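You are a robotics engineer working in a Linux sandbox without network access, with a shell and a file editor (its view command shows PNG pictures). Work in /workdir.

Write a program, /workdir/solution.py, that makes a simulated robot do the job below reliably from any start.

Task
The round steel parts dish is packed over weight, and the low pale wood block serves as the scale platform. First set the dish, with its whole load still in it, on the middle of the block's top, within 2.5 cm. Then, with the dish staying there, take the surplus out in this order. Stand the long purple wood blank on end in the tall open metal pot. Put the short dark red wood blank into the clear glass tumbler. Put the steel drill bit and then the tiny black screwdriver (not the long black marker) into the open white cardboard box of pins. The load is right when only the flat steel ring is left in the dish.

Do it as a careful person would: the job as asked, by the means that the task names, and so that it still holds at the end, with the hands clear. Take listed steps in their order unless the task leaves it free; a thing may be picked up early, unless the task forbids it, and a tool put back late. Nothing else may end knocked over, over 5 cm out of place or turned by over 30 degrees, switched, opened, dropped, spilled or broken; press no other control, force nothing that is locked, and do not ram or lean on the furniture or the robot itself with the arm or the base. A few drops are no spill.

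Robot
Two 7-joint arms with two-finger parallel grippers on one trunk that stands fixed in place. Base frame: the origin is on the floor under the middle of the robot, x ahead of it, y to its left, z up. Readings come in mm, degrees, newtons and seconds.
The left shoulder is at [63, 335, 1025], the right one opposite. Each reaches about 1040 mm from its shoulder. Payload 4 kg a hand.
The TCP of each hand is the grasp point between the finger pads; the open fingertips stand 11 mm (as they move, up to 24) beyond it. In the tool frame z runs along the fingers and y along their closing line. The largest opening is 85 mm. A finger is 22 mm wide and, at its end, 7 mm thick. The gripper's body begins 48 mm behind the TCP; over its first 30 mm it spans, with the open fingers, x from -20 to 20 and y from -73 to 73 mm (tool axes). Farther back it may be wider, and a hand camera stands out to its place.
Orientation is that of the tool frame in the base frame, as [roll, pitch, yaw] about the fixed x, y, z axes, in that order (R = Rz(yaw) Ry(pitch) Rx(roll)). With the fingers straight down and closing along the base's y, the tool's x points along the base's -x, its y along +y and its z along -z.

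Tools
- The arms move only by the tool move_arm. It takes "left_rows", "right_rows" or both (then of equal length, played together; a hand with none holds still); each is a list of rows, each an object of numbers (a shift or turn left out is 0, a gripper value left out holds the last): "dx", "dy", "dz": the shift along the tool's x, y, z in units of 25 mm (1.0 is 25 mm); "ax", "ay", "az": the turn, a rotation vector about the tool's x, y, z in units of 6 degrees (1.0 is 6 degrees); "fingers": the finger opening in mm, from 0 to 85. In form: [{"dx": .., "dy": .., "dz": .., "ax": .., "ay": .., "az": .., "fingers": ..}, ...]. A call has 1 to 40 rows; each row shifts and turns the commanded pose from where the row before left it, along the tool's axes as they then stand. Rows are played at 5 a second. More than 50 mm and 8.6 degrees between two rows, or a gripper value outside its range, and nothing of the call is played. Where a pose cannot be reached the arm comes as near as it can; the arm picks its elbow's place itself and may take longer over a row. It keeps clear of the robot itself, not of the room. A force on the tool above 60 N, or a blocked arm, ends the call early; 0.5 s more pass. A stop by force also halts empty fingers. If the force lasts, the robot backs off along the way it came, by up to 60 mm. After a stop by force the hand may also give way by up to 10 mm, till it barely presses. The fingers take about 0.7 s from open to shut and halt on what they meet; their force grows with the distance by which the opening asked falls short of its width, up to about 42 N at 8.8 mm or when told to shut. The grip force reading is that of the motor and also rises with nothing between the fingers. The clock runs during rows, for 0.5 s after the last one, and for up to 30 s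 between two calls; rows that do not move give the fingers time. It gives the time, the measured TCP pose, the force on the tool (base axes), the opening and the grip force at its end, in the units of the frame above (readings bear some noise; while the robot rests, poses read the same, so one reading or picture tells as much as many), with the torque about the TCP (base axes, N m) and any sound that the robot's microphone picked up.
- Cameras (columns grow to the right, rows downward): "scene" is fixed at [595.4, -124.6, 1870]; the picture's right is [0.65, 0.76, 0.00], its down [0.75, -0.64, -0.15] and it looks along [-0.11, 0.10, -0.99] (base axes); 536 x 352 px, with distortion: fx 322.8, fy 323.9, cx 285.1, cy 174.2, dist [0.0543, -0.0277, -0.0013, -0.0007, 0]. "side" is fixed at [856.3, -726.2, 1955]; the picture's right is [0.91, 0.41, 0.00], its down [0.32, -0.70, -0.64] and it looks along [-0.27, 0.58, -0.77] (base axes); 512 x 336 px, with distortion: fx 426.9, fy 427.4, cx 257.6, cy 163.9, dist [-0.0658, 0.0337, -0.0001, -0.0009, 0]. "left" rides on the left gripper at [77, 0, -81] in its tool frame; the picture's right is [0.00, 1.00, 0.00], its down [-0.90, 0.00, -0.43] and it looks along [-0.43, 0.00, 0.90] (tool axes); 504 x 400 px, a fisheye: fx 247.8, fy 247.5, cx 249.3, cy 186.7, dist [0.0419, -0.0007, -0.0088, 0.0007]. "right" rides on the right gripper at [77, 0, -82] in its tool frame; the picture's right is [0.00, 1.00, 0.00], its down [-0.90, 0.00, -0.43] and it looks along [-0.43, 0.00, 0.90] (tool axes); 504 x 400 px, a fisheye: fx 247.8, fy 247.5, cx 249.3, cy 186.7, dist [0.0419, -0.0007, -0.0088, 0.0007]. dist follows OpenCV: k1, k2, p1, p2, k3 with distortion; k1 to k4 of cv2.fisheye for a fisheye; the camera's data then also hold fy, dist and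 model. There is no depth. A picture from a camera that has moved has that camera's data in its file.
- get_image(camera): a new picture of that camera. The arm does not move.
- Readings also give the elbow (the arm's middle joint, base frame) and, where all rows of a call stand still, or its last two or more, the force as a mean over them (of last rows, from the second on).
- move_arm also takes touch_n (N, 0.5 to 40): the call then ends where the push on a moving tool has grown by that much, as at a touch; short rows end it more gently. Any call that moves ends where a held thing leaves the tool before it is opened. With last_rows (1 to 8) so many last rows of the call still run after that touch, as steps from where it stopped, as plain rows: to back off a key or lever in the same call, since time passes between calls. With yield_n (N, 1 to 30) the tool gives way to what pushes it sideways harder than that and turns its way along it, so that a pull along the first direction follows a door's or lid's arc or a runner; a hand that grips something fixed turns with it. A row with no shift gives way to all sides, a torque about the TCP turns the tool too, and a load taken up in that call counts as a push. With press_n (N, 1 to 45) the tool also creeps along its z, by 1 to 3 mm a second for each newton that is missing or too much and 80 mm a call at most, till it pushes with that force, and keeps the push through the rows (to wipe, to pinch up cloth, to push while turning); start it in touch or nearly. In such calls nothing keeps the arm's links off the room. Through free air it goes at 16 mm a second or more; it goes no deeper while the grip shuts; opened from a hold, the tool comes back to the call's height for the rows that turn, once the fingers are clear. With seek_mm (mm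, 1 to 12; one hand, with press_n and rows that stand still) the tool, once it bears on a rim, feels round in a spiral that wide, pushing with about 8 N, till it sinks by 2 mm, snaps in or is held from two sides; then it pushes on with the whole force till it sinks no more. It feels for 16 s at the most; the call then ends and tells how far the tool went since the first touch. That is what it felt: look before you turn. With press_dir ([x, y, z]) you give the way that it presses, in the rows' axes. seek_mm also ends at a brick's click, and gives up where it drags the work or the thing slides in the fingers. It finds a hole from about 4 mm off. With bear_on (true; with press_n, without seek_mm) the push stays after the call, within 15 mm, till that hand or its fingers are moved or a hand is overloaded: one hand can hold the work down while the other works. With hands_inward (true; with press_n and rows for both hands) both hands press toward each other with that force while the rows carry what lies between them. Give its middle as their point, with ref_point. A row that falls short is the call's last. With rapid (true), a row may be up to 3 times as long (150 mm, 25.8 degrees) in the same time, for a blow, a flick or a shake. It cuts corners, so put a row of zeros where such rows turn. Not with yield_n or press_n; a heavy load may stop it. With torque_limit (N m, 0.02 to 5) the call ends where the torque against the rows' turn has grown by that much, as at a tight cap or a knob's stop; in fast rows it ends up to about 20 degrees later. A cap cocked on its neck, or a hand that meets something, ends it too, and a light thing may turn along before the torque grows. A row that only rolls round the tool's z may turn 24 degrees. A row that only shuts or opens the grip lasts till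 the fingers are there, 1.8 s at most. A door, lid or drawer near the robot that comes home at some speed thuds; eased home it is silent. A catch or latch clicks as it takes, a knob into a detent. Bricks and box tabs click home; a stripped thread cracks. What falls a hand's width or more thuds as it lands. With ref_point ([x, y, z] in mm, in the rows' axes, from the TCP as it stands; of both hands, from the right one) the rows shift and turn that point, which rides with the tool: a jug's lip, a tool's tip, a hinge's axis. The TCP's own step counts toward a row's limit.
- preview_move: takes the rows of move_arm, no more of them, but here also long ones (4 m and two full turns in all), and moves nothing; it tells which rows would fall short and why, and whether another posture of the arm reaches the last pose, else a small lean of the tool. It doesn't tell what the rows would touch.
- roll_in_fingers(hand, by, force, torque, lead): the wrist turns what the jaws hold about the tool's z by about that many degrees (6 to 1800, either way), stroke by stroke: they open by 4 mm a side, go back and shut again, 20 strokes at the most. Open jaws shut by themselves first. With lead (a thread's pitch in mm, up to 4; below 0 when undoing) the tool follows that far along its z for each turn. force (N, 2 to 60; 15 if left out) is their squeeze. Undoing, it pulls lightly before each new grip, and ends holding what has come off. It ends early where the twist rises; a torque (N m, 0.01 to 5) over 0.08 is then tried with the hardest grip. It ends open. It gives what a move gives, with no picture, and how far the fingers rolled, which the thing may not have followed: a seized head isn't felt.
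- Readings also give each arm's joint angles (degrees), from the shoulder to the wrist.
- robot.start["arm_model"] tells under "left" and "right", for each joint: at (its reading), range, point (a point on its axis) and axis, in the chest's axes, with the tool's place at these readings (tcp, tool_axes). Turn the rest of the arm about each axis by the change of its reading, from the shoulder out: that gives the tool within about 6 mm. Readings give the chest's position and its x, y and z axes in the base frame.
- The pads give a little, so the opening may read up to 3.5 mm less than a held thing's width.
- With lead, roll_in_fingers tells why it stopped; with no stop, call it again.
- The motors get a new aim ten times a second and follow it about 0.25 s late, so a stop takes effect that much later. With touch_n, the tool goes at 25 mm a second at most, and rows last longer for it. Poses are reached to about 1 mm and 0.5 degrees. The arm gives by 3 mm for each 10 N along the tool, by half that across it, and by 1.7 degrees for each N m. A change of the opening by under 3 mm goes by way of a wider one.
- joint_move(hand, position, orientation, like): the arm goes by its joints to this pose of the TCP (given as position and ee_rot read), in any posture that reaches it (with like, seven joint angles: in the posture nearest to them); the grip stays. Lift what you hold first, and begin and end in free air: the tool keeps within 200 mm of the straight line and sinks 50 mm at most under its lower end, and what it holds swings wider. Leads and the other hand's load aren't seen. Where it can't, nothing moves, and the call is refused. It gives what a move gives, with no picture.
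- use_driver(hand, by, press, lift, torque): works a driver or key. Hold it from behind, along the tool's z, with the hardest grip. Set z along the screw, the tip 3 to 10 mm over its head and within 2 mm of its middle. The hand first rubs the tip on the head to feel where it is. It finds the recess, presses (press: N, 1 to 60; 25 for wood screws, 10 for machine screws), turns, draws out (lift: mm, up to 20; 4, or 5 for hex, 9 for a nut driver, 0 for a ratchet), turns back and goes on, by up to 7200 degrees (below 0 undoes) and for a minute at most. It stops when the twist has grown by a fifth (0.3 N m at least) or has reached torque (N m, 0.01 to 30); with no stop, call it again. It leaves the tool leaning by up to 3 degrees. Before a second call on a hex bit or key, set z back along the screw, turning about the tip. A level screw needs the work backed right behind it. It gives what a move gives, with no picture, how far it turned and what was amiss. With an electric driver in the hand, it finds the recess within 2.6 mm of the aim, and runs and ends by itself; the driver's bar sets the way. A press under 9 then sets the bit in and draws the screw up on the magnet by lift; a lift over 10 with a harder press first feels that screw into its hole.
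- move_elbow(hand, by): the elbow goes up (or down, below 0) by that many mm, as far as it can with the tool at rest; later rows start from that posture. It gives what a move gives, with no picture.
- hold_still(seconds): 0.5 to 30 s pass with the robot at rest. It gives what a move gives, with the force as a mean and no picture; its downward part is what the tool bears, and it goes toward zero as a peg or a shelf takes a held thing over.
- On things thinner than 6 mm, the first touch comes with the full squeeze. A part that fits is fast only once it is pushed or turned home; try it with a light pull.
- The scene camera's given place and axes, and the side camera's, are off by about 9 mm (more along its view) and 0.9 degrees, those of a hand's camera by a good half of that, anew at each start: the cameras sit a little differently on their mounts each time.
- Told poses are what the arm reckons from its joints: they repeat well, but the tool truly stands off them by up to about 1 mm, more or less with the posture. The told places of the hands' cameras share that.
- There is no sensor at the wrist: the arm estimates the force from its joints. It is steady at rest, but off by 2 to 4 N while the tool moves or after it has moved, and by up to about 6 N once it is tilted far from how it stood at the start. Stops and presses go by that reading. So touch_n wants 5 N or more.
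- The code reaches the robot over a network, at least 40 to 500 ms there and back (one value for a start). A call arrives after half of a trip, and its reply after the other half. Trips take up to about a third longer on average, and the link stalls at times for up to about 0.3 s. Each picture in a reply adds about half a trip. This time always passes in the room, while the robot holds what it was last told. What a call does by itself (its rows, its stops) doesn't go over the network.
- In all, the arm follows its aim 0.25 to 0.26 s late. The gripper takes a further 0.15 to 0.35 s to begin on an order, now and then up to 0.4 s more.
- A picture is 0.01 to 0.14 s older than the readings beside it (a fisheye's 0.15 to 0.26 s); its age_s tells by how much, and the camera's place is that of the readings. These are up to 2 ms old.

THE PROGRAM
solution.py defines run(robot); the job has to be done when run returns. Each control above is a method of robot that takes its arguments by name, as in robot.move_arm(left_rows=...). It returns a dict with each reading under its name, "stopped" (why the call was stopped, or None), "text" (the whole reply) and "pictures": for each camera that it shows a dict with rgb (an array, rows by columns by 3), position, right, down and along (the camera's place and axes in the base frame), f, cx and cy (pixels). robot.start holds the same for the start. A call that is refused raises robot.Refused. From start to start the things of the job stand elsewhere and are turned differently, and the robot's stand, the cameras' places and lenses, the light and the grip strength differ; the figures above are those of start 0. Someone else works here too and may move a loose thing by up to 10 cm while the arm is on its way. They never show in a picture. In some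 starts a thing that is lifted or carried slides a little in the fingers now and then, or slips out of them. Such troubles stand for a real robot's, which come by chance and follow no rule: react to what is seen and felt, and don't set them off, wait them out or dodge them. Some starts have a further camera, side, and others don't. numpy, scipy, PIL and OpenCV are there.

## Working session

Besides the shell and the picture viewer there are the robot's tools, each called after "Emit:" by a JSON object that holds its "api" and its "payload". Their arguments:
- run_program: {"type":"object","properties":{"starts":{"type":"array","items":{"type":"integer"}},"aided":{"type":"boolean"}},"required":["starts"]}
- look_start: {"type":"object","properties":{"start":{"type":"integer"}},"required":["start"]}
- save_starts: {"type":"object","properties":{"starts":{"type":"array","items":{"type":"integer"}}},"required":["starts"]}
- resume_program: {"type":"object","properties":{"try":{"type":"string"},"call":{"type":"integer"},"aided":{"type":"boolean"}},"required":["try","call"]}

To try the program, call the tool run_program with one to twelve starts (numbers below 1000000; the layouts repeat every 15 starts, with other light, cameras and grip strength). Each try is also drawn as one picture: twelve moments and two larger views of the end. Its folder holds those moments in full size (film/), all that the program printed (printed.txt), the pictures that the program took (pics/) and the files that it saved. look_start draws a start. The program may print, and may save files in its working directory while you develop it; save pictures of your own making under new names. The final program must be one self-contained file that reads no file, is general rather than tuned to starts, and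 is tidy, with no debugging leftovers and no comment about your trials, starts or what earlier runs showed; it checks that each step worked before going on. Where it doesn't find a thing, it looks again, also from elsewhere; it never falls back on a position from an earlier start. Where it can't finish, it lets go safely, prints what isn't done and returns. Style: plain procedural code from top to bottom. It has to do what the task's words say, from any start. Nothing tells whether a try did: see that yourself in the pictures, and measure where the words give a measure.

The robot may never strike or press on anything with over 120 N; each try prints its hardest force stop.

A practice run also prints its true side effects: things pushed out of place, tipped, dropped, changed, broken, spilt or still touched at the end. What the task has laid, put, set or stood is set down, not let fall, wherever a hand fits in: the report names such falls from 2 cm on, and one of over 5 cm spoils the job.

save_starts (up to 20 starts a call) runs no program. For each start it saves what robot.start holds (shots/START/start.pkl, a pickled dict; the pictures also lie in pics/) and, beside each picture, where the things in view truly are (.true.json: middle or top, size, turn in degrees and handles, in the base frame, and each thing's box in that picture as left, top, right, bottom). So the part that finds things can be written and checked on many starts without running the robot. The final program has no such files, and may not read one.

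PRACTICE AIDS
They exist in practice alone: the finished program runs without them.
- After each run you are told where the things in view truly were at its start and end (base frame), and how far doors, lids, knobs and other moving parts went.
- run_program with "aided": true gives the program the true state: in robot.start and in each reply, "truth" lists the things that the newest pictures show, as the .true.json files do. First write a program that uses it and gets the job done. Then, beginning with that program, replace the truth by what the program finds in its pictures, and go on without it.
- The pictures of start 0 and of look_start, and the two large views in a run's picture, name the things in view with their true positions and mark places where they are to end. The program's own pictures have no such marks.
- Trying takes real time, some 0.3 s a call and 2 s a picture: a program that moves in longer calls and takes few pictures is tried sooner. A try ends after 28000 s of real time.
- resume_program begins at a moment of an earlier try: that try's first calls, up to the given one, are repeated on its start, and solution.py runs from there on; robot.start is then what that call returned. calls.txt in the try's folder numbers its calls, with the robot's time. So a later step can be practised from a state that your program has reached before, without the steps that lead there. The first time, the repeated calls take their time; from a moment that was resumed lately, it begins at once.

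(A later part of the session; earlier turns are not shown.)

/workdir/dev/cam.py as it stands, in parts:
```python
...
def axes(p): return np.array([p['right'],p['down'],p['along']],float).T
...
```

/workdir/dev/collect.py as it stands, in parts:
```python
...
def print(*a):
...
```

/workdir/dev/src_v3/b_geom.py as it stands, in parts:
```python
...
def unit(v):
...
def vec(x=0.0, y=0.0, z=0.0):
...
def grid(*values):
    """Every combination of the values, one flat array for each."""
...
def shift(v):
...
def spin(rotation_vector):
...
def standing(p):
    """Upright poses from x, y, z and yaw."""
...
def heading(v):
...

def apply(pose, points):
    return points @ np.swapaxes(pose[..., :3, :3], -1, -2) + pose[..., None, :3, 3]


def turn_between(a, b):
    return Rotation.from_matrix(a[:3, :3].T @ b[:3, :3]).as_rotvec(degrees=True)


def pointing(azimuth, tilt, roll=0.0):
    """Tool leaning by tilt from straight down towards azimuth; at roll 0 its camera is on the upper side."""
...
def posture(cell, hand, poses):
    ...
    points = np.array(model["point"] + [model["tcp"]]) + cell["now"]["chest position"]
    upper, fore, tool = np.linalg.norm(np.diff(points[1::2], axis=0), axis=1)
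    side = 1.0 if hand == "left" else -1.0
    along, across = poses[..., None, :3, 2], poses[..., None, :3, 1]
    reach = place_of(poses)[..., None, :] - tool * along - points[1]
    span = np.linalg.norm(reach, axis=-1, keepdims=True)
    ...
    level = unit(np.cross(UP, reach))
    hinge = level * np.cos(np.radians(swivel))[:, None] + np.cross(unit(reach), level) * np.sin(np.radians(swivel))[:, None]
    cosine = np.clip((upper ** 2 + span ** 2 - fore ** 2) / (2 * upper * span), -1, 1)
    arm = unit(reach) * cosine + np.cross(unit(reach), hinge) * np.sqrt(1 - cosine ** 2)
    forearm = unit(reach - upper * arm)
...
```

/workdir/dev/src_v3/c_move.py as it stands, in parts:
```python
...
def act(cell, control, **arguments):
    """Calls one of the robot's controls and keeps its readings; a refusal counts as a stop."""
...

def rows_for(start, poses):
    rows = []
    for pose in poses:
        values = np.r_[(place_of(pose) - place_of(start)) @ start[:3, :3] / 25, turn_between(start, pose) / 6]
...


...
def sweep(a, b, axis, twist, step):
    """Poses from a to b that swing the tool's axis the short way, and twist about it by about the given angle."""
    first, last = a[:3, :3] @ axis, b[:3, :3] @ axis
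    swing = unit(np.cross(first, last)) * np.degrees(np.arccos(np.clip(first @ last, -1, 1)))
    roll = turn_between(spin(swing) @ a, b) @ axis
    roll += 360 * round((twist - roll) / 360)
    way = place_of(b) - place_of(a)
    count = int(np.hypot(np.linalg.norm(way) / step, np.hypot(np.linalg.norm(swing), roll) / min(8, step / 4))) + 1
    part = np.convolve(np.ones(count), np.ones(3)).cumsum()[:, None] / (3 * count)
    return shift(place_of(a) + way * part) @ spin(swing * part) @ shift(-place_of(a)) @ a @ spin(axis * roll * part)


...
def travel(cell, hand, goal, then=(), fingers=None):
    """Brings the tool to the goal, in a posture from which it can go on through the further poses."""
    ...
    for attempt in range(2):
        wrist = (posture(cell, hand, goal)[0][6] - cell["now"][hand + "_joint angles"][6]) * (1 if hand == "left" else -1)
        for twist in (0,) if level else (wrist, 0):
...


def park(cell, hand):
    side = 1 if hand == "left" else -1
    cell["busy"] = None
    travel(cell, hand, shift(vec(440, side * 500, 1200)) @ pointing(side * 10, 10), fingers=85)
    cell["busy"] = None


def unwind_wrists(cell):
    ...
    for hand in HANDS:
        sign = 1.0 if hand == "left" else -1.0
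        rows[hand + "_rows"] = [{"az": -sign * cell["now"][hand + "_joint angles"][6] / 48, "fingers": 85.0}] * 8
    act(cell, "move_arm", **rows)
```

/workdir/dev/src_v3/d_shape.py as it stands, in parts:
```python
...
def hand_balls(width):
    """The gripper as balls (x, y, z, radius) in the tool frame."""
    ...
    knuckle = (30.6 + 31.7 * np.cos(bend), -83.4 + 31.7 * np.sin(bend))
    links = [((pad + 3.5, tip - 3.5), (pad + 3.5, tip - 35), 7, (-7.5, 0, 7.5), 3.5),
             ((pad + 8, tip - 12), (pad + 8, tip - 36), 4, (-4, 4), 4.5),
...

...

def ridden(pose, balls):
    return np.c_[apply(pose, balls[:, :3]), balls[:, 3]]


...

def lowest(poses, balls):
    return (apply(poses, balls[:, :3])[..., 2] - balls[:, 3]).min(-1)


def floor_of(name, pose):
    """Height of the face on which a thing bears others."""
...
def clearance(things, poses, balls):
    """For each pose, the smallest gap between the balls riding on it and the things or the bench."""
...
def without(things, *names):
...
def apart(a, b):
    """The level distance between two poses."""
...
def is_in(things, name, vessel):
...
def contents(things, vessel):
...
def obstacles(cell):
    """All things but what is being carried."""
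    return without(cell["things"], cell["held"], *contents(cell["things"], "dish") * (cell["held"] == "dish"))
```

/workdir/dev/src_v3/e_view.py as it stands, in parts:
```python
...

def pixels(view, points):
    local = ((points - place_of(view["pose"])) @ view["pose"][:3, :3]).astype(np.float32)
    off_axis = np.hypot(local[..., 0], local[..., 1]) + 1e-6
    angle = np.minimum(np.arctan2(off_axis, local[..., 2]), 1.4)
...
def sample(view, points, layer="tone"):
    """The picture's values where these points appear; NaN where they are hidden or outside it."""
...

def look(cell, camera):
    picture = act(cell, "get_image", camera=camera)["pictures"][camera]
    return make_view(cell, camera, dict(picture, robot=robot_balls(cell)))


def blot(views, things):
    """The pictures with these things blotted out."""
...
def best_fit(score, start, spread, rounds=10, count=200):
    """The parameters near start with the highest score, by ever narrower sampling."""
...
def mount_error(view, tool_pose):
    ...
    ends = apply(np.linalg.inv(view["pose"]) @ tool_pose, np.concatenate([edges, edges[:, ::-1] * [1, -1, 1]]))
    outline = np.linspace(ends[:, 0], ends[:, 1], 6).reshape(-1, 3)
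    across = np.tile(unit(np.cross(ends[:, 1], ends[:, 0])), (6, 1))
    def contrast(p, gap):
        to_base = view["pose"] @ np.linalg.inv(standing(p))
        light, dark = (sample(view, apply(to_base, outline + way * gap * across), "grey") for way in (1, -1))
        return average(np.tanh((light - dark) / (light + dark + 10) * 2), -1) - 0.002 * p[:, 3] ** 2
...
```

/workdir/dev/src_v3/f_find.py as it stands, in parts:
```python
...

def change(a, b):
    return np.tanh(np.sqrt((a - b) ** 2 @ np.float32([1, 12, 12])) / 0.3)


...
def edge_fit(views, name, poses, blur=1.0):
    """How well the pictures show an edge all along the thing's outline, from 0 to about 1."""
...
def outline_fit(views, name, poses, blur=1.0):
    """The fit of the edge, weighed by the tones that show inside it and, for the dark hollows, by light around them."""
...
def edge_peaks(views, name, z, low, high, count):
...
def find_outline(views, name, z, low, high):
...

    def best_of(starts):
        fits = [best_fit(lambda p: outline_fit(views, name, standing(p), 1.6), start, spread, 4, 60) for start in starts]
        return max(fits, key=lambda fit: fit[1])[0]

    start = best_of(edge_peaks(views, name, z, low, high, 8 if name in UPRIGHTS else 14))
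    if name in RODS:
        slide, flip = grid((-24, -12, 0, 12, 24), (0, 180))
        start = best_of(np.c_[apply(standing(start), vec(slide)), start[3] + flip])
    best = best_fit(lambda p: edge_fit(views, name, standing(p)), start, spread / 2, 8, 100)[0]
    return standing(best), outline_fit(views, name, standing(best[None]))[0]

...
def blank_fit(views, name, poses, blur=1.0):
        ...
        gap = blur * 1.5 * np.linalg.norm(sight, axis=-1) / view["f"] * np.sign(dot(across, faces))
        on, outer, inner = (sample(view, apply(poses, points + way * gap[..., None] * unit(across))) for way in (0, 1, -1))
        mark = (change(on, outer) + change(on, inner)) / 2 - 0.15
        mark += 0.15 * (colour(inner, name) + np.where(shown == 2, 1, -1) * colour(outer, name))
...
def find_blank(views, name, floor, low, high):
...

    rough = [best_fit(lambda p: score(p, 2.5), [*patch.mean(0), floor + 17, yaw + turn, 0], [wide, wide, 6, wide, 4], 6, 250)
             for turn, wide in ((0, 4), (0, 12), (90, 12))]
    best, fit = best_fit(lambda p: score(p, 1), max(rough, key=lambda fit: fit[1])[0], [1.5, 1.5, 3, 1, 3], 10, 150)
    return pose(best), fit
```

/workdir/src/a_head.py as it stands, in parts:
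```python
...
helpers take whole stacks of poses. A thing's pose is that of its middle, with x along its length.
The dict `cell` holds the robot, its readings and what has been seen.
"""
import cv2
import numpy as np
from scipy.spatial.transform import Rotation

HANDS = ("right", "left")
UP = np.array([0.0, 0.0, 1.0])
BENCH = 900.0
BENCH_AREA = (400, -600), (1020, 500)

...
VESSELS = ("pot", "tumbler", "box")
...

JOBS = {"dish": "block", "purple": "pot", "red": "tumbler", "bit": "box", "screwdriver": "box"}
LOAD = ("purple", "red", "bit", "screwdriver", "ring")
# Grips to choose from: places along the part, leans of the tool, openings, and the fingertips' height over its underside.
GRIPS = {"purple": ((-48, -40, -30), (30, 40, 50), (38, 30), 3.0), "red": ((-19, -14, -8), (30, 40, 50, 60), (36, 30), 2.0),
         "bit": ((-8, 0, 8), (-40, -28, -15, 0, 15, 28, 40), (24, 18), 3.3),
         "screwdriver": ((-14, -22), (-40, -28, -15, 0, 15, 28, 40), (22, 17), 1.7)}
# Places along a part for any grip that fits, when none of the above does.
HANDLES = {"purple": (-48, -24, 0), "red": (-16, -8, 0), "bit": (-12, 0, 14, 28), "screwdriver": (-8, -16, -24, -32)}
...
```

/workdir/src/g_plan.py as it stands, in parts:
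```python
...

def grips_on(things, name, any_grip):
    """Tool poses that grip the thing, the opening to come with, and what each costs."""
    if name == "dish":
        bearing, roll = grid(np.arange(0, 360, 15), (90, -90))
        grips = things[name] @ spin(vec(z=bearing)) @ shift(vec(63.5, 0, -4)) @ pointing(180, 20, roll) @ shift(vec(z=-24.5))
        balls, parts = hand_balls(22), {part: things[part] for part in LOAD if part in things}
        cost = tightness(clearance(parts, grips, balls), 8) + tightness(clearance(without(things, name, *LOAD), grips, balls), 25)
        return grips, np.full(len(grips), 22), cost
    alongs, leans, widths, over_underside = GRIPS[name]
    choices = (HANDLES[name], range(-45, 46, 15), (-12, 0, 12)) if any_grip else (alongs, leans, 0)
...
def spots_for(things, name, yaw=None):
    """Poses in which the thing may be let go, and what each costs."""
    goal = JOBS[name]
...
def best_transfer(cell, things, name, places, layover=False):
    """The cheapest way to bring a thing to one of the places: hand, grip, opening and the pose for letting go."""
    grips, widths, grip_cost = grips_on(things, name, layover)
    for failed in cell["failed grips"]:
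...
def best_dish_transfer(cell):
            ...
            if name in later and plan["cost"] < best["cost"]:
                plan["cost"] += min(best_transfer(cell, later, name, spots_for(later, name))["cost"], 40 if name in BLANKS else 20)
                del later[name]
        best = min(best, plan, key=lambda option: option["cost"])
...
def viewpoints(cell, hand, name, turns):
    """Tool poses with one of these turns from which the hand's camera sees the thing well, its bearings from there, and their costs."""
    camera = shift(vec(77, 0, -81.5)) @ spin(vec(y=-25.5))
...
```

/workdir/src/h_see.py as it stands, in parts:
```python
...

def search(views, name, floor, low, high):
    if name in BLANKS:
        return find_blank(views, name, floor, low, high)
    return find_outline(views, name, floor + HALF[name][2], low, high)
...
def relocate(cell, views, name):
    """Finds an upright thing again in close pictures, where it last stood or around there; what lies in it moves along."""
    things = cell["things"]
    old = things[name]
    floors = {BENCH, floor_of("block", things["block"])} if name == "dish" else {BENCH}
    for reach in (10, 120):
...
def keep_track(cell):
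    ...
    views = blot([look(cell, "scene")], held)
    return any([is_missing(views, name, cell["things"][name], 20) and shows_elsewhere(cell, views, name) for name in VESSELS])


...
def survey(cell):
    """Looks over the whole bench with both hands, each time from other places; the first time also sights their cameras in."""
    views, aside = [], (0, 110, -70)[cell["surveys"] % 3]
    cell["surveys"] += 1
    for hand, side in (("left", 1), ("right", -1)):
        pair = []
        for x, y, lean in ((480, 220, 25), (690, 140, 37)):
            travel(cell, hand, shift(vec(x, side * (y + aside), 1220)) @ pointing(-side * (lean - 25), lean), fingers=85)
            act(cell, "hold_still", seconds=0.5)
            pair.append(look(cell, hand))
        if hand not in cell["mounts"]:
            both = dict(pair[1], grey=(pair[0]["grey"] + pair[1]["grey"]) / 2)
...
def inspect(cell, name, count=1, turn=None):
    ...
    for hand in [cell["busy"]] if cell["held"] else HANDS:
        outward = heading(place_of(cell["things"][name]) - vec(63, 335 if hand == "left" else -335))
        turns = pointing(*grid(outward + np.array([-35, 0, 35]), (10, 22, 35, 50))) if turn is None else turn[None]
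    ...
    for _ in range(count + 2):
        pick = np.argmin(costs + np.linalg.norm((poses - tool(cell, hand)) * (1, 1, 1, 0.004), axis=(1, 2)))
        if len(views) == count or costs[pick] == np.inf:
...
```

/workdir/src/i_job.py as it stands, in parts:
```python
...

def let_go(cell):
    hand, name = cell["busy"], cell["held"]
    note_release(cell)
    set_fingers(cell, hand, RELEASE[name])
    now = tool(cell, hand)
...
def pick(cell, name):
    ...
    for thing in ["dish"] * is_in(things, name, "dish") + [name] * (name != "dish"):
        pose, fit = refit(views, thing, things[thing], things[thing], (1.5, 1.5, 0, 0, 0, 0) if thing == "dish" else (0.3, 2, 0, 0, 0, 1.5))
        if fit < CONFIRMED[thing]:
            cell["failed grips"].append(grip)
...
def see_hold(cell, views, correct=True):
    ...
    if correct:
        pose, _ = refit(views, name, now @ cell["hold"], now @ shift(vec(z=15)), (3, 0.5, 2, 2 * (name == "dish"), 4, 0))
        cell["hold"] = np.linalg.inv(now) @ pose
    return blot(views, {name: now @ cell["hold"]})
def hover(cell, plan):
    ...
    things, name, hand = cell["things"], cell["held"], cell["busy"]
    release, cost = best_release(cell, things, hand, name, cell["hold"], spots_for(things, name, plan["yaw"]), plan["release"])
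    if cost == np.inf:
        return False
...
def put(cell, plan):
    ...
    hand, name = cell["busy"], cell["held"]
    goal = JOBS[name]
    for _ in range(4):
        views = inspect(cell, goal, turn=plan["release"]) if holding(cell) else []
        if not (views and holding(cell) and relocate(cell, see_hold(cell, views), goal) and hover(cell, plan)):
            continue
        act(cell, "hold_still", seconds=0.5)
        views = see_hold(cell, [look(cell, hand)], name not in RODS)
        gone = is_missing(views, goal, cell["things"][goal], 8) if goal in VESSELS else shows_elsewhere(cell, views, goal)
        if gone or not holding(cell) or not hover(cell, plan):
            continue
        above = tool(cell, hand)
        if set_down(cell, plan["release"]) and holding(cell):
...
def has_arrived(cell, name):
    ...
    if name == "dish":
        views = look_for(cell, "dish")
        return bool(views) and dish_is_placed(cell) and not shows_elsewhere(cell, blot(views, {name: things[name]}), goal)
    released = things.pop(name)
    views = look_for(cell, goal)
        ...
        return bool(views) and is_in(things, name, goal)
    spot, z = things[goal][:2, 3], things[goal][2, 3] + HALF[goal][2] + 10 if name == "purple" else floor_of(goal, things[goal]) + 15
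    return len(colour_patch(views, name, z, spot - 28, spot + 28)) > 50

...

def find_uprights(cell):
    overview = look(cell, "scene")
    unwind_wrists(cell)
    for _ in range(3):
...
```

```bash
cd /workdir && cp -r src dev/src_v4 && python3 dev/p12.py 1 | sed 's/ [0-9]*s / /' > /tmp/before.txt; python3 - <<'EOF'
def sub(f,a,b,n=1):
    f='src/'+f; s=open(f).read(); assert s.count(a)==n,(f,a,s.count(a)); open(f,'w').write(s.replace(a,b))
A,B,C,D,E,F,G,H,J='a_head.py b_geom.py c_move.py d_shape.py e_view.py f_find.py g_plan.py h_see.py i_job.py'.split()
sub(A,'''The dict `cell` holds the robot, its readings and what has been seen.
''','''The dict `cell` holds the robot, its readings and what has been seen.

Each step finds its thing with a hand camera, plans a grip and a set-down that both keep clear of the
rest, looks at the place again on the way, sets the thing down by touch, and checks the result.
''')
sub(A,'''# Grips to choose from: places along the part, leans of the tool, openings, and the fingertips' height over its underside.
GRIPS = {"purple": ((-48, -40, -30), (30, 40, 50), (38, 30), 3.0), "red": ((-19, -14, -8), (30, 40, 50, 60), (36, 30), 2.0),
''','''# Grips to choose from: places along the part, leans of the tool, openings, and the fingertips' height
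# over the part's underside.
GRIPS = {"purple": ((-48, -40, -30), (30, 40, 50), (38, 30), 3.0),
         "red": ((-19, -14, -8), (30, 40, 50, 60), (36, 30), 2.0),
''')
sub(A,'BENCH = 900.0\n','# Height of the bench top, and the corners of the part of it that the arms can work on.\nBENCH = 900.0\n')
sub(A,'JOBS = {','# Each thing and where it goes, in the order of the task.\nJOBS = {')
sub(B,'''    hinge = level * np.cos(np.radians(swivel))[:, None] + np.cross(unit(reach), level) * np.sin(np.radians(swivel))[:, None]
''','''    hinge = level * np.cos(np.radians(swivel))[:, None]
    hinge += np.cross(unit(reach), level) * np.sin(np.radians(swivel))[:, None]
''')
sub(B,'''def apply(pose, points):
''','''def apply(pose, points):
    """Points that are given in a pose's frame, as they lie outside it."""
''')
sub(B,'''def turn_between(a, b):
''','''def turn_between(a, b):
    """The rotation vector from a to b, in a's axes."""
''')
sub(B,'''    side = 1.0 if hand == "left" else -1.0
''','''    side = SIDE[hand]
''')
sub(A,'HANDS = ("right", "left")\n','HANDS = ("right", "left")\nSIDE = {"right": -1.0, "left": 1.0}\n')
sub(C,'''[6]) * (1 if hand == "left" else -1)''','''[6]) * SIDE[hand]''')
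sub(C,'''def rows_for(start, poses):
''','''def rows_for(start, poses):
    """The rows of move_arm that lead through the poses."""
''')
sub(C,'''    side = 1 if hand == "left" else -1
    cell["busy"] = None
    travel(cell, hand, shift(vec(440, side * 500, 1200)) @ pointing(side * 10, 10), fingers=85)
''','''    """Takes an empty hand out of the way, to its own side."""
    cell["busy"] = None
    travel(cell, hand, shift(vec(440, SIDE[hand] * 500, 1200)) @ pointing(SIDE[hand] * 10, 10), fingers=85)
''')
sub(C,'''        sign = 1.0 if hand == "left" else -1.0
        rows[hand + "_rows"] = [{"az": -sign * cell["now"][hand + "_joint angles"][6] / 48, "fingers": 85.0}] * 8
''','''        wound = SIDE[hand] * cell["now"][hand + "_joint angles"][6]
        rows[hand + "_rows"] = [{"az": -wound / 48, "fingers": 85.0}] * 8
''')
sub(D,'''    links = [((pad''','''    # Each link: its two ends as (y, z), the number of balls along it, their x values and their radius.
    links = [((pad''')
sub(D,'''def ridden(pose, balls):
''','''def ridden(pose, balls):
    """Balls that ride on a pose, as they lie outside it."""
''')
sub(D,'''def lowest(poses, balls):
''','''def lowest(poses, balls):
    """For each pose, the height of the lowest point of the balls riding on it."""
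''')
sub(E,'''def pixels(view, points):
''','''def pixels(view, points):
    """Column and row at which the points appear."""
''')
sub(F,'''def change(a, b):
''','''def change(a, b):
    """How much two tones differ, from 0 to 1."""
''')
sub(F,'''    def best_of(starts):
        fits = [best_fit(lambda p: outline_fit(views, name, standing(p), 1.6), start, spread, 4, 60) for start in starts]
        return max(fits, key=lambda fit: fit[1])[0]

    start = best_of(edge_peaks(views, name, z, low, high, 8 if name in UPRIGHTS else 14))
    if name in RODS:
        slide, flip = grid((-24, -12, 0, 12, 24), (0, 180))
        start = best_of(np.c_[apply(standing(start), vec(slide)), start[3] + flip])
    best = best_fit(lambda p: edge_fit(views, name, standing(p)), start, spread / 2, 8, 100)[0]
''','''    def rough_score(p):
        return outline_fit(views, name, standing(p), 1.6)

    def best_of(guesses):
        return max((best_fit(rough_score, guess, spread, 4, 60) for guess in guesses), key=lambda fit: fit[1])[0]

    rough = best_of(edge_peaks(views, name, z, low, high, 8 if name in UPRIGHTS else 14))
    if name in RODS:
        slide, flip = grid((-24, -12, 0, 12, 24), (0, 180))
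        rough = best_of(np.c_[apply(standing(rough), vec(slide)), rough[3] + flip])
    best = best_fit(lambda p: edge_fit(views, name, standing(p)), rough, spread / 2, 8, 100)[0]
''')
sub(F,'''        on, outer, inner = (sample(view, apply(poses, points + way * gap[..., None] * unit(across))) for way in (0, 1, -1))
''','''        outward = gap[..., None] * unit(across)
        on, outer, inner = (sample(view, apply(poses, points + way * outward)) for way in (0, 1, -1))
''')
sub(F,'''    rough = [best_fit(lambda p: score(p, 2.5), [*patch.mean(0), floor + 17, yaw + turn, 0], [wide, wide, 6, wide, 4], 6, 250)
             for turn, wide in ((0, 4), (0, 12), (90, 12))]
''','''    middle = [*patch.mean(0), floor + 17]
    rough = [best_fit(lambda p: score(p, 2.5), [*middle, yaw + turn, 0], [wide, wide, 6, wide, 4], 6, 250)
             for turn, wide in ((0, 4), (0, 12), (90, 12))]
''')
sub(G,'''def grips_on(things, name, any_grip):
    """Tool poses that grip the thing, the opening to come with, and what each costs."""
    if name == "dish":
        bearing, roll = grid(np.arange(0, 360, 15), (90, -90))
        grips = things[name] @ spin(vec(z=bearing)) @ shift(vec(63.5, 0, -4)) @ pointing(180, 20, roll) @ shift(vec(z=-24.5))
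        balls, parts = hand_balls(22), {part: things[part] for part in LOAD if part in things}
        cost = tightness(clearance(parts, grips, balls), 8) + tightness(clearance(without(things, name, *LOAD), grips, balls), 25)
        return grips, np.full(len(grips), 22), cost
''','''def grips_on_dish(things):
    """Tool poses that grip the dish by its wall, the opening to come with, and what each costs."""
    bearing, roll = grid(np.arange(0, 360, 15), (90, -90))
    wall = things["dish"] @ spin(vec(z=bearing)) @ shift(vec(63.5, 0, -4))
    grips, balls = wall @ pointing(180, 20, roll) @ shift(vec(z=-24.5)), hand_balls(22)
    cost = tightness(clearance(without(things, *UPRIGHTS), grips, balls), 8)
    cost += tightness(clearance(without(things, "dish", *LOAD), grips, balls), 25)
    return grips, np.full(len(grips), 22), cost


def grips_on_part(things, name, any_grip):
    """Tool poses that grip a part across its length, the opening to come with, and what each costs."""
''')
sub(G,'''grips, widths, grip_cost = grips_on(things, name, layover)''','''grips, widths, grip_cost = grips_on_dish(things) if name == "dish" else grips_on_part(things, name, layover)''')
sub(G,'''    goal = JOBS[name]
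    if name == "dish":
        choices = yaw, 0, 0, 0, 0
    elif name == "purple":
        choices = np.arange(0, 360, 15), (-90, 90), 0, 0, 0
    elif name == "red":
        choices = np.arange(0, 360, 30), (-90, -75, -60, -45, 45, 60, 75, 90), (-15, -10, -5, 0, 5, 10, 15), 0, (0, 4, 8, 13, 20)
    else:
        gaps = (0, 5, 10, 16) if name == "bit" else (10, 16)
        choices = heading(things[goal][:3, 0]) + np.array([0, 180]), (-24, -12, 0, 12, 24), 0, (-30, -15, 0, 15, 30), gaps
''','''    goal = JOBS[name]
    if name == "dish":
        choices = yaw, 0, 0, 0, 0
    elif name == "purple":
        choices = range(0, 360, 15), (-90, 90), 0, 0, 0
    elif name == "red":
        choices = range(0, 360, 30), (-90, -75, -60, -45, 45, 60, 75, 90), range(-15, 16, 5), 0, (0, 4, 8, 13, 20)
    else:
        lengthwise = heading(things[goal][:3, 0]) + np.array([0, 180])
        choices = lengthwise, range(-24, 25, 12), 0, range(-30, 31, 15), (0, 5, 10, 16) if name == "bit" else (10, 16)
''')
sub(G,'''    """Poses in which the thing may be let go, and what each costs."""''','''    """Poses in which the thing may be let go at its goal, and what each costs."""''')
sub(G,'''                plan["cost"] += min(best_transfer(cell, later, name, spots_for(later, name))["cost"], 40 if name in BLANKS else 20)
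''','''                onward = best_transfer(cell, later, name, spots_for(later, name))
                plan["cost"] += min(onward["cost"], 40 if name in BLANKS else 20)
''')
sub(G,'''"""Tool poses with one of these turns from which the hand's camera sees the thing well, its bearings from there, and their costs."""''','''"""Tool poses, each with one of these turns, for seeing a thing; the sides they show it from; and their costs."""''')
sub(H,'''"""Finds an upright thing again in close pictures, where it last stood or around there; what lies in it moves along."""''','''"""Finds an upright thing again, where it last stood or around there; what lies in it moves along."""''')
sub(H,'''    return any([is_missing(views, name, cell["things"][name], 20) and shows_elsewhere(cell, views, name) for name in VESSELS])
''','''    missing = [name for name in VESSELS if is_missing(views, name, cell["things"][name], 20)]
    return any([shows_elsewhere(cell, views, name) for name in missing])
''')
sub(H,'''"""Looks over the whole bench with both hands, each time from other places; the first time also sights their cameras in."""''','''"""Looks over the whole bench with both hands, each time from other places; at first sights their cameras in."""''')
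sub(H,'''    for hand, side in (("left", 1), ("right", -1)):
        pair = []
        for x, y, lean in ((480, 220, 25), (690, 140, 37)):
            travel(cell, hand, shift(vec(x, side * (y + aside), 1220)) @ pointing(-side * (lean - 25), lean), fingers=85)
            act(cell, "hold_still", seconds=0.5)
            pair.append(look(cell, hand))
''','''    for hand in HANDS[::-1]:
        pair = []
        for x, y, inward, lean in ((480, 220, 0, 25), (690, 140, 12, 37)):
            pose = shift(vec(x, SIDE[hand] * (y + aside), 1220)) @ pointing(-SIDE[hand] * inward, lean)
            travel(cell, hand, pose, fingers=85)
            pair.append(look(cell, hand))
''')
sub(E,'''def look(cell, camera):
''','''def look(cell, camera):
    """A new picture; a hand's camera first gets time to come to rest."""
    if camera in HANDS:
        act(cell, "hold_still", seconds=0.5)
''')
sub(H,'''            act(cell, "hold_still", seconds=0.5)
''','')
sub(J,'''        act(cell, "hold_still", seconds=0.5)
''','')
sub(J,'''    act(cell, "hold_still", seconds=0.5)
''','')
sub(H,'''vec(63, 335 if hand == "left" else -335))''','''vec(63, 335 * SIDE[hand]))''')
sub(H,'''def search(views, name, floor, low, high):
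''','''def search(views, name, floor, low, high):
    """The likeliest pose of a thing on a floor within a rectangle, and its fit."""
''')
sub(J,'''        pose, fit = refit(views, thing, things[thing], things[thing], (1.5, 1.5, 0, 0, 0, 0) if thing == "dish" else (0.3, 2, 0, 0, 0, 1.5))
''','''        spread = (1.5, 1.5, 0, 0, 0, 0) if thing == "dish" else (0.3, 2, 0, 0, 0, 1.5)
        pose, fit = refit(views, thing, things[thing], things[thing], spread)
''')
sub(J,'''        pose, _ = refit(views, name, now @ cell["hold"], now @ shift(vec(z=15)), (3, 0.5, 2, 2 * (name == "dish"), 4, 0))
''','''        spread = (3, 0.5, 2, 2 if name == "dish" else 0, 4, 0)
        pose, _ = refit(views, name, now @ cell["hold"], now @ shift(vec(z=15)), spread)
''')
sub(J,'''    release, cost = best_release(cell, things, hand, name, cell["hold"], spots_for(things, name, plan["yaw"]), plan["release"])
''','''    places = spots_for(things, name, plan["yaw"])
    release, cost = best_release(cell, things, hand, name, cell["hold"], places, plan["release"])
''')
sub(J,'''        gone = is_missing(views, goal, cell["things"][goal], 8) if goal in VESSELS else shows_elsewhere(cell, views, goal)
''','''        gone = is_missing(views, goal, things[goal], 8) if goal in VESSELS else shows_elsewhere(cell, views, goal)
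''')
sub(J,'''    hand, name = cell["busy"], cell["held"]
    goal = JOBS[name]
''','''    things, hand, name = cell["things"], cell["busy"], cell["held"]
    goal = JOBS[name]
''')
sub(J,'''    things = cell["things"]
    return things["dish"][2, 3] > floor_of("block", things["block"]) + 10 and apart(things["dish"], things["block"]) < 18
''','''    dish, block = cell["things"]["dish"], cell["things"]["block"]
    return dish[2, 3] > floor_of("block", block) + 10 and apart(dish, block) < 18
''')
sub(J,'''        views = look_for(cell, "dish")
        return bool(views) and dish_is_placed(cell) and not shows_elsewhere(cell, blot(views, {name: things[name]}), goal)
''','''        views = blot(look_for(cell, name), {name: things[name]})
        return bool(views) and dish_is_placed(cell) and not shows_elsewhere(cell, views, goal)
''')
sub(J,'''    spot, z = things[goal][:2, 3], things[goal][2, 3] + HALF[goal][2] + 10 if name == "purple" else floor_of(goal, things[goal]) + 15
''','''    spot, rim = things[goal][:2, 3], things[goal][2, 3] + HALF[goal][2]
    z = rim + 10 if name == "purple" else floor_of(goal, things[goal]) + 15
''')
sub(J,'''def let_go(cell):
''','''def let_go(cell):
    """Opens the fingers a little and draws the hand out."""
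''')
sub(J,'''def find_uprights(cell):
''','''def find_uprights(cell):
    """Finds the dish, the block and the vessels; tells whether all of them were found."""
''')
EOF
awk 'length>120{print FILENAME":"FNR": "$0}' src/*.py; python3 dev/p12.py 1 | sed 's/ [0-9]*s / /' > /tmp/after.txt; cmp /tmp/before.txt /tmp/after.txt && echo same; dev/build.sh final; python3 - <<'EOF'
import ast,re
s=open('/workdir/solution.py').read(); t=ast.parse(s)
names=[n.name for n in t.body if isinstance(n,ast.FunctionDef)]+[x.id for n in t.body if isinstance(n,ast.Assign) for x in n.targets]
print('unused',[n for n in names if len(re.findall(r'\b'+n+r'\b',s))<2])
for f in t.body:
    if isinstance(f,ast.FunctionDef):
        st={n.id for n in ast.walk(f) if isinstance(n,ast.Name) and isinstance(n.ctx,ast.Store)}|{a.arg for a in f.args.args}; ld={n.id for n in ast.walk(f) if isinstance(n,ast.Name) and isinstance(n.ctx,ast.Load)}
        if st-ld-{'_'}: print(f.name,'unused',st-ld)
        if st&set(names): print(f.name,'shadows',st&set(names))
        import builtins
        inner={n.name for n in ast.walk(f) if isinstance(n,ast.FunctionDef)}|{a.arg for n in ast.walk(f) if isinstance(n,ast.arguments) for a in n.args+[x for x in (n.vararg,n.kwarg) if x]}
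        und=ld-st-set(names)-set(dir(builtins))-inner-{'np','cv2','Rotation'}
        if und: print(f.name,'undefined',und)
EOF
sed -n '/picking up and setting down/,$p' solution.py
```

```text
same
1272 solution.py
unused ['run']
posture shadows {'tool'}
act undefined {'refusal'}
sweep shadows {'swing'}
mount_error shadows {'outline'}
inspect shadows {'pick'}
set_down unused {'hand'}
# ---------------------------------------------------------------- picking up and setting down

def holding(cell):
    """Whether the held thing is still between the fingers."""
    low, high = HELD[cell["held"]]
    return low < opening(cell, cell["busy"]) < high


def note_release(cell):
    """Notes that the held thing has left the hand, and where."""
    things, name = cell["things"], cell["held"]
    carry = tool(cell, cell["busy"]) @ cell["hold"] @ np.linalg.inv(things[name])
    for part in [name] + (contents(things, name) if name == "dish" else []):
        things[part] = carry @ things[part]
    cell["held"], cell["sides used"] = None, []


def lower(cell, goal):
    """Moves gently to the goal until something is touched; gives the distance that is left."""
    hand = cell["busy"]
    follow(cell, hand, line(tool(cell, hand), goal, 5), touch=8)
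    return np.linalg.norm(place_of(goal) - place_of(tool(cell, hand)))


def let_go(cell):
    """Opens the fingers a little and draws the hand out."""
    hand, name = cell["busy"], cell["held"]
    note_release(cell)
    set_fingers(cell, hand, RELEASE[name])
    now = tool(cell, hand)
    follow(cell, hand, line(now, shift((-now[:3, 2] if name == "dish" else UP) * 65) @ now, 13))


def pick(cell, name):
    """Grips and lifts a thing that has just been seen; gives the plan, or None if that did not work."""
    things = cell["things"]
    plan = best_dish_transfer(cell) if name == "dish" else best_part_transfer(cell, name)
    if plan["cost"] == np.inf:
        return None
    hand, grip, seen = plan["hand"], plan["grip"], things[name]
    back = -grip[:3, 2] if name == "dish" else UP
    onward = line(raised(grip, 90), raised(plan["release"], 60), 40) if name == "dish" else [raised(grip, 60)]
    if not travel(cell, hand, shift(back * 55) @ grip, [grip, *onward], plan["width"]):
        cell["failed grips"].append(grip)
        return None
    views = [look(cell, hand)]
    for thing in ["dish"] * is_in(things, name, "dish") + [name] * (name != "dish"):
        spread = (1.5, 1.5, 0, 0, 0, 0) if thing == "dish" else (0.3, 2, 0, 0, 0, 1.5)
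        pose, fit = refit(views, thing, things[thing], things[thing], spread)
        if fit < CONFIRMED[thing]:
            cell["failed grips"].append(grip)
            return None
    if keep_track(cell):
        return None
    things[name], grip = pose, pose @ np.linalg.inv(seen) @ grip
    follow(cell, hand, line(tool(cell, hand), shift(back * 35) @ grip, 10))
    if lower(cell, grip) < (2 if name in RODS else 5):
        set_fingers(cell, hand, 0)
        cell["held"], cell["hold"] = name, np.linalg.inv(tool(cell, hand)) @ pose
        if holding(cell):
            follow(cell, hand, sweep(tool(cell, hand), raised(grip, 45), UP, 0, 9))
            cell["sides used"] = []
            keep_track(cell)
            return dict(plan, grip=grip)
        cell["held"] = None
        set_fingers(cell, hand, plan["width"])
    cell["failed grips"].append(grip)
    follow(cell, hand, line(tool(cell, hand), shift(back * 55) @ grip, 15))
    return None


def see_hold(cell, views, correct=True):
    """Corrects how the held thing sits in the fingers, and gives the pictures with it blotted out."""
    name, now = cell["held"], tool(cell, cell["busy"])
    if correct:
        spread = (3, 0.5, 2, 2 if name == "dish" else 0, 4, 0)
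        pose, _ = refit(views, name, now @ cell["hold"], now @ shift(vec(z=15)), spread)
        cell["hold"] = np.linalg.inv(now) @ pose
    return blot(views, {name: now @ cell["hold"]})


def hover(cell, plan):
    """Brings the held thing to just over its place, as hold and place are now known."""
    things, name, hand = cell["things"], cell["held"], cell["busy"]
    places = spots_for(things, name, plan["yaw"])
    release, cost = best_release(cell, things, hand, name, cell["hold"], places, plan["release"])
    if cost == np.inf:
        return False
    top = things[JOBS[name]][2, 3] + HALF[JOBS[name]][2]
    above = raised(release, top + 22 - lowest(release, tool_balls(cell, hand)))
    plan["release"], now = release, tool(cell, hand)
    if apart(now, above) < 15 and np.linalg.norm(turn_between(now, above)) < 10:
        return not follow(cell, hand, line(now, above, 10))
    return travel(cell, hand, above, [release])


def set_down(cell, release):
    """Lowers the held thing into its place; a rod that catches on the rim is eased along its length."""
    hand, is_rod = cell["busy"], cell["held"] in RODS
    left = lower(cell, raised(release, -2))
    for nudge in (0, 9, -9):
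        if is_rod and 14 <= left < 34 and holding(cell):
            goal = shift(nudge * (release @ cell["hold"])[:3, 0] * (1, 1, 0)) @ release
            lower(cell, raised(goal, left + 4))
            left = lower(cell, raised(goal, -2))
    return left < (34 if is_rod else 14)


def put(cell, plan):
    """Takes the held thing to its place and lets go of it there, if that can be done."""
    things, hand, name = cell["things"], cell["busy"], cell["held"]
    goal = JOBS[name]
    for _ in range(4):
        views = inspect(cell, goal, turn=plan["release"]) if holding(cell) else []
        if not (views and holding(cell) and relocate(cell, see_hold(cell, views), goal) and hover(cell, plan)):
            continue
        views = see_hold(cell, [look(cell, hand)], name not in RODS)
        gone = is_missing(views, goal, things[goal], 8) if goal in VESSELS else shows_elsewhere(cell, views, goal)
        if gone or not holding(cell) or not hover(cell, plan):
            continue
        above = tool(cell, hand)
        if set_down(cell, plan["release"]) and holding(cell):
            return let_go(cell)
        if holding(cell):
            follow(cell, hand, line(tool(cell, hand), above, 15))


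def put_aside(cell, plan):
    """Sets the held thing down where the dish first stood, else where it was taken, else on whatever is below it."""
    hand, name, release = cell["busy"], cell["held"], plan["release"]
    if not plan["layover"]:
        release, cost = best_release(cell, cell["things"], hand, name, cell["hold"], layover_spots(cell, name))
        release = release if cost < np.inf else raised(plan["grip"], 2)
    if not travel(cell, hand, raised(release, 60), [release]):
        release = raised(tool(cell, hand), BENCH - lowest(tool(cell, hand), tool_balls(cell, hand)))
    if holding(cell):
        lower(cell, release)
        let_go(cell)


# ---------------------------------------------------------------- the job

def dish_is_placed(cell):
    dish, block = cell["things"]["dish"], cell["things"]["block"]
    return dish[2, 3] > floor_of("block", block) + 10 and apart(dish, block) < 18


def has_arrived(cell, name):
    """Looks whether a thing that has left the hand is in its place."""
    things, goal = cell["things"], JOBS[name]
    if name == "dish":
        views = blot(look_for(cell, name), {name: things[name]})
        return bool(views) and dish_is_placed(cell) and not shows_elsewhere(cell, views, goal)
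    released = things.pop(name)
    views = look_for(cell, goal)
    things[name] = released
    if name in RODS or not views:
        return bool(views) and is_in(things, name, goal)
    spot, rim = things[goal][:2, 3], things[goal][2, 3] + HALF[goal][2]
    z = rim + 10 if name == "purple" else floor_of(goal, things[goal]) + 15
    return len(colour_patch(views, name, z, spot - 28, spot + 28)) > 50


def do_step(cell, name):
    """Brings one thing to its place, trying again from wherever it lies."""
    cell["failed grips"], misses = [], 0
    for _ in range(9):
        if find(cell, name):
            if name == "dish" and name not in cell["handled"]:
                cell["free spot"] = cell["things"][name][:2, 3]
            plan = pick(cell, name)
            if plan is None:
                continue
            if not plan["layover"]:
                put(cell, plan)
            if cell["held"] and holding(cell):
                put_aside(cell, plan)
            if cell["held"]:
                note_release(cell)
            cell["handled"].append(name)
        else:
            misses += 1
        if name in cell["handled"] and has_arrived(cell, name):
            return True
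        if misses == 3:
            break
    return False


def find_uprights(cell):
    """Finds the dish, the block and the vessels; tells whether all of them were found."""
    overview = look(cell, "scene")
    unwind_wrists(cell)
    for _ in range(3):
        views = survey(cell)
        if all([name in cell["things"] or locate(cell, views, name, *BENCH_AREA) for name in UPRIGHTS]):
            sight_in(cell, overview)
            return True
    return False


def last_look(cell):
    """What is amiss with the dish and its load."""
    views = look_for(cell, "dish", 2)
    if not views:
        return ["the dish was not seen at the end"]
    left = read_dish(cell, views, LOAD)
    faults = [f"the {name} part seems to be in the dish still" for name in left if name != "ring"]
    faults += ["the ring was not seen in the dish"] * ("ring" not in left)
    return faults + ["the dish is not on the middle of the block"] * (not dish_is_placed(cell))


def run(robot):
    cell = {"robot": robot, "now": dict(robot.start), "arms": robot.start["arm_model"], "mounts": {}, "things": {},
            "busy": None, "held": None, "hold": None, "free spot": None, "done": [], "handled": [],
            "failed grips": [], "sides used": [], "surveys": 0}
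    if find_uprights(cell):
        for name in JOBS:
            if do_step(cell, name):
                cell["done"].append(name)
            elif name not in RODS or is_in(cell["things"], name, "dish"):
                break  # Only a rod that has left the dish may have sunk out of sight among the pins.
    faults = [f"{name} to {goal}" for name, goal in JOBS.items() if name not in cell["done"]]
    if not faults and last_look(cell):
        faults = last_look(cell)
    park(cell, cell["busy"])
    print("Not done: " + "; ".join(faults) if faults else "Done: only the ring is left in the dish on the block.")
```

```bash
cd /workdir && python3 - <<'EOF'
def sub(f,a,b,n=1):
    f='src/'+f; s=open(f).read(); assert s.count(a)==n,(f,a,s.count(a)); open(f,'w').write(s.replace(a,b))
A,B,C,D,E,F,G,H,J='a_head.py b_geom.py c_move.py d_shape.py e_view.py f_find.py g_plan.py h_see.py i_job.py'.split()
sub(B,'upper, fore, tool = ','upper, fore, grasp = '); sub(B,'- tool * along','- grasp * along')
sub(C,'    swing = unit(','    tilt = unit('); sub(C,'spin(swing) @ a','spin(tilt) @ a'); sub(C,'norm(swing)','norm(tilt)'); sub(C,'spin(swing * part)','spin(tilt * part)')
sub(C,"that swing the tool's axis","that tilt the tool's axis")
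sub(E,'    outline = np.linspace','    points = np.linspace'); sub(E,'outline + way * gap','points + way * gap')
sub(H,'pick = np.argmin','choice = np.argmin'); sub(H,'[pick]','[choice]',4)
sub(J,'''    hand, is_rod = cell["busy"], cell["held"] in RODS
''','''    is_rod = cell["held"] in RODS
''')
sub(J,'''    """Looks whether a thing that has left the hand is in its place."""
''','''    """Looks whether a thing that has left the hand is in its place.

    Rods sink out of sight among the pins, so for them the box has to stand where they were let go.
    """
''')
sub(J,'''            return let_go(cell)
''','''            let_go(cell)
            return
''')
sub(J,'''    for thing in ["dish"] * is_in(things, name, "dish") + [name] * (name != "dish"):
''','''    for thing in ["dish", name] if name in contents(things, "dish") else [name]:
''')
sub(J,'''    faults += ["the ring was not seen in the dish"] * ("ring" not in left)
    return faults + ["the dish is not on the middle of the block"] * (not dish_is_placed(cell))
''','''    if "ring" not in left:
        faults.append("the ring was not seen in the dish")
    if not dish_is_placed(cell):
        faults.append("the dish is not on the middle of the block")
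    return faults
''')
sub(D,'''    return without(cell["things"], cell["held"], *contents(cell["things"], "dish") * (cell["held"] == "dish"))
''','''    load = contents(cell["things"], "dish") if cell["held"] == "dish" else []
    return without(cell["things"], cell["held"], *load)
''')
EOF
awk 'length>120{print FILENAME":"FNR": "$0}' src/*.py; dev/build.sh 0 1; df -h /workdir | tail -1
```

```text
1358 solution.py
/dev/vda        252G  4.5G   77G   6% /
```

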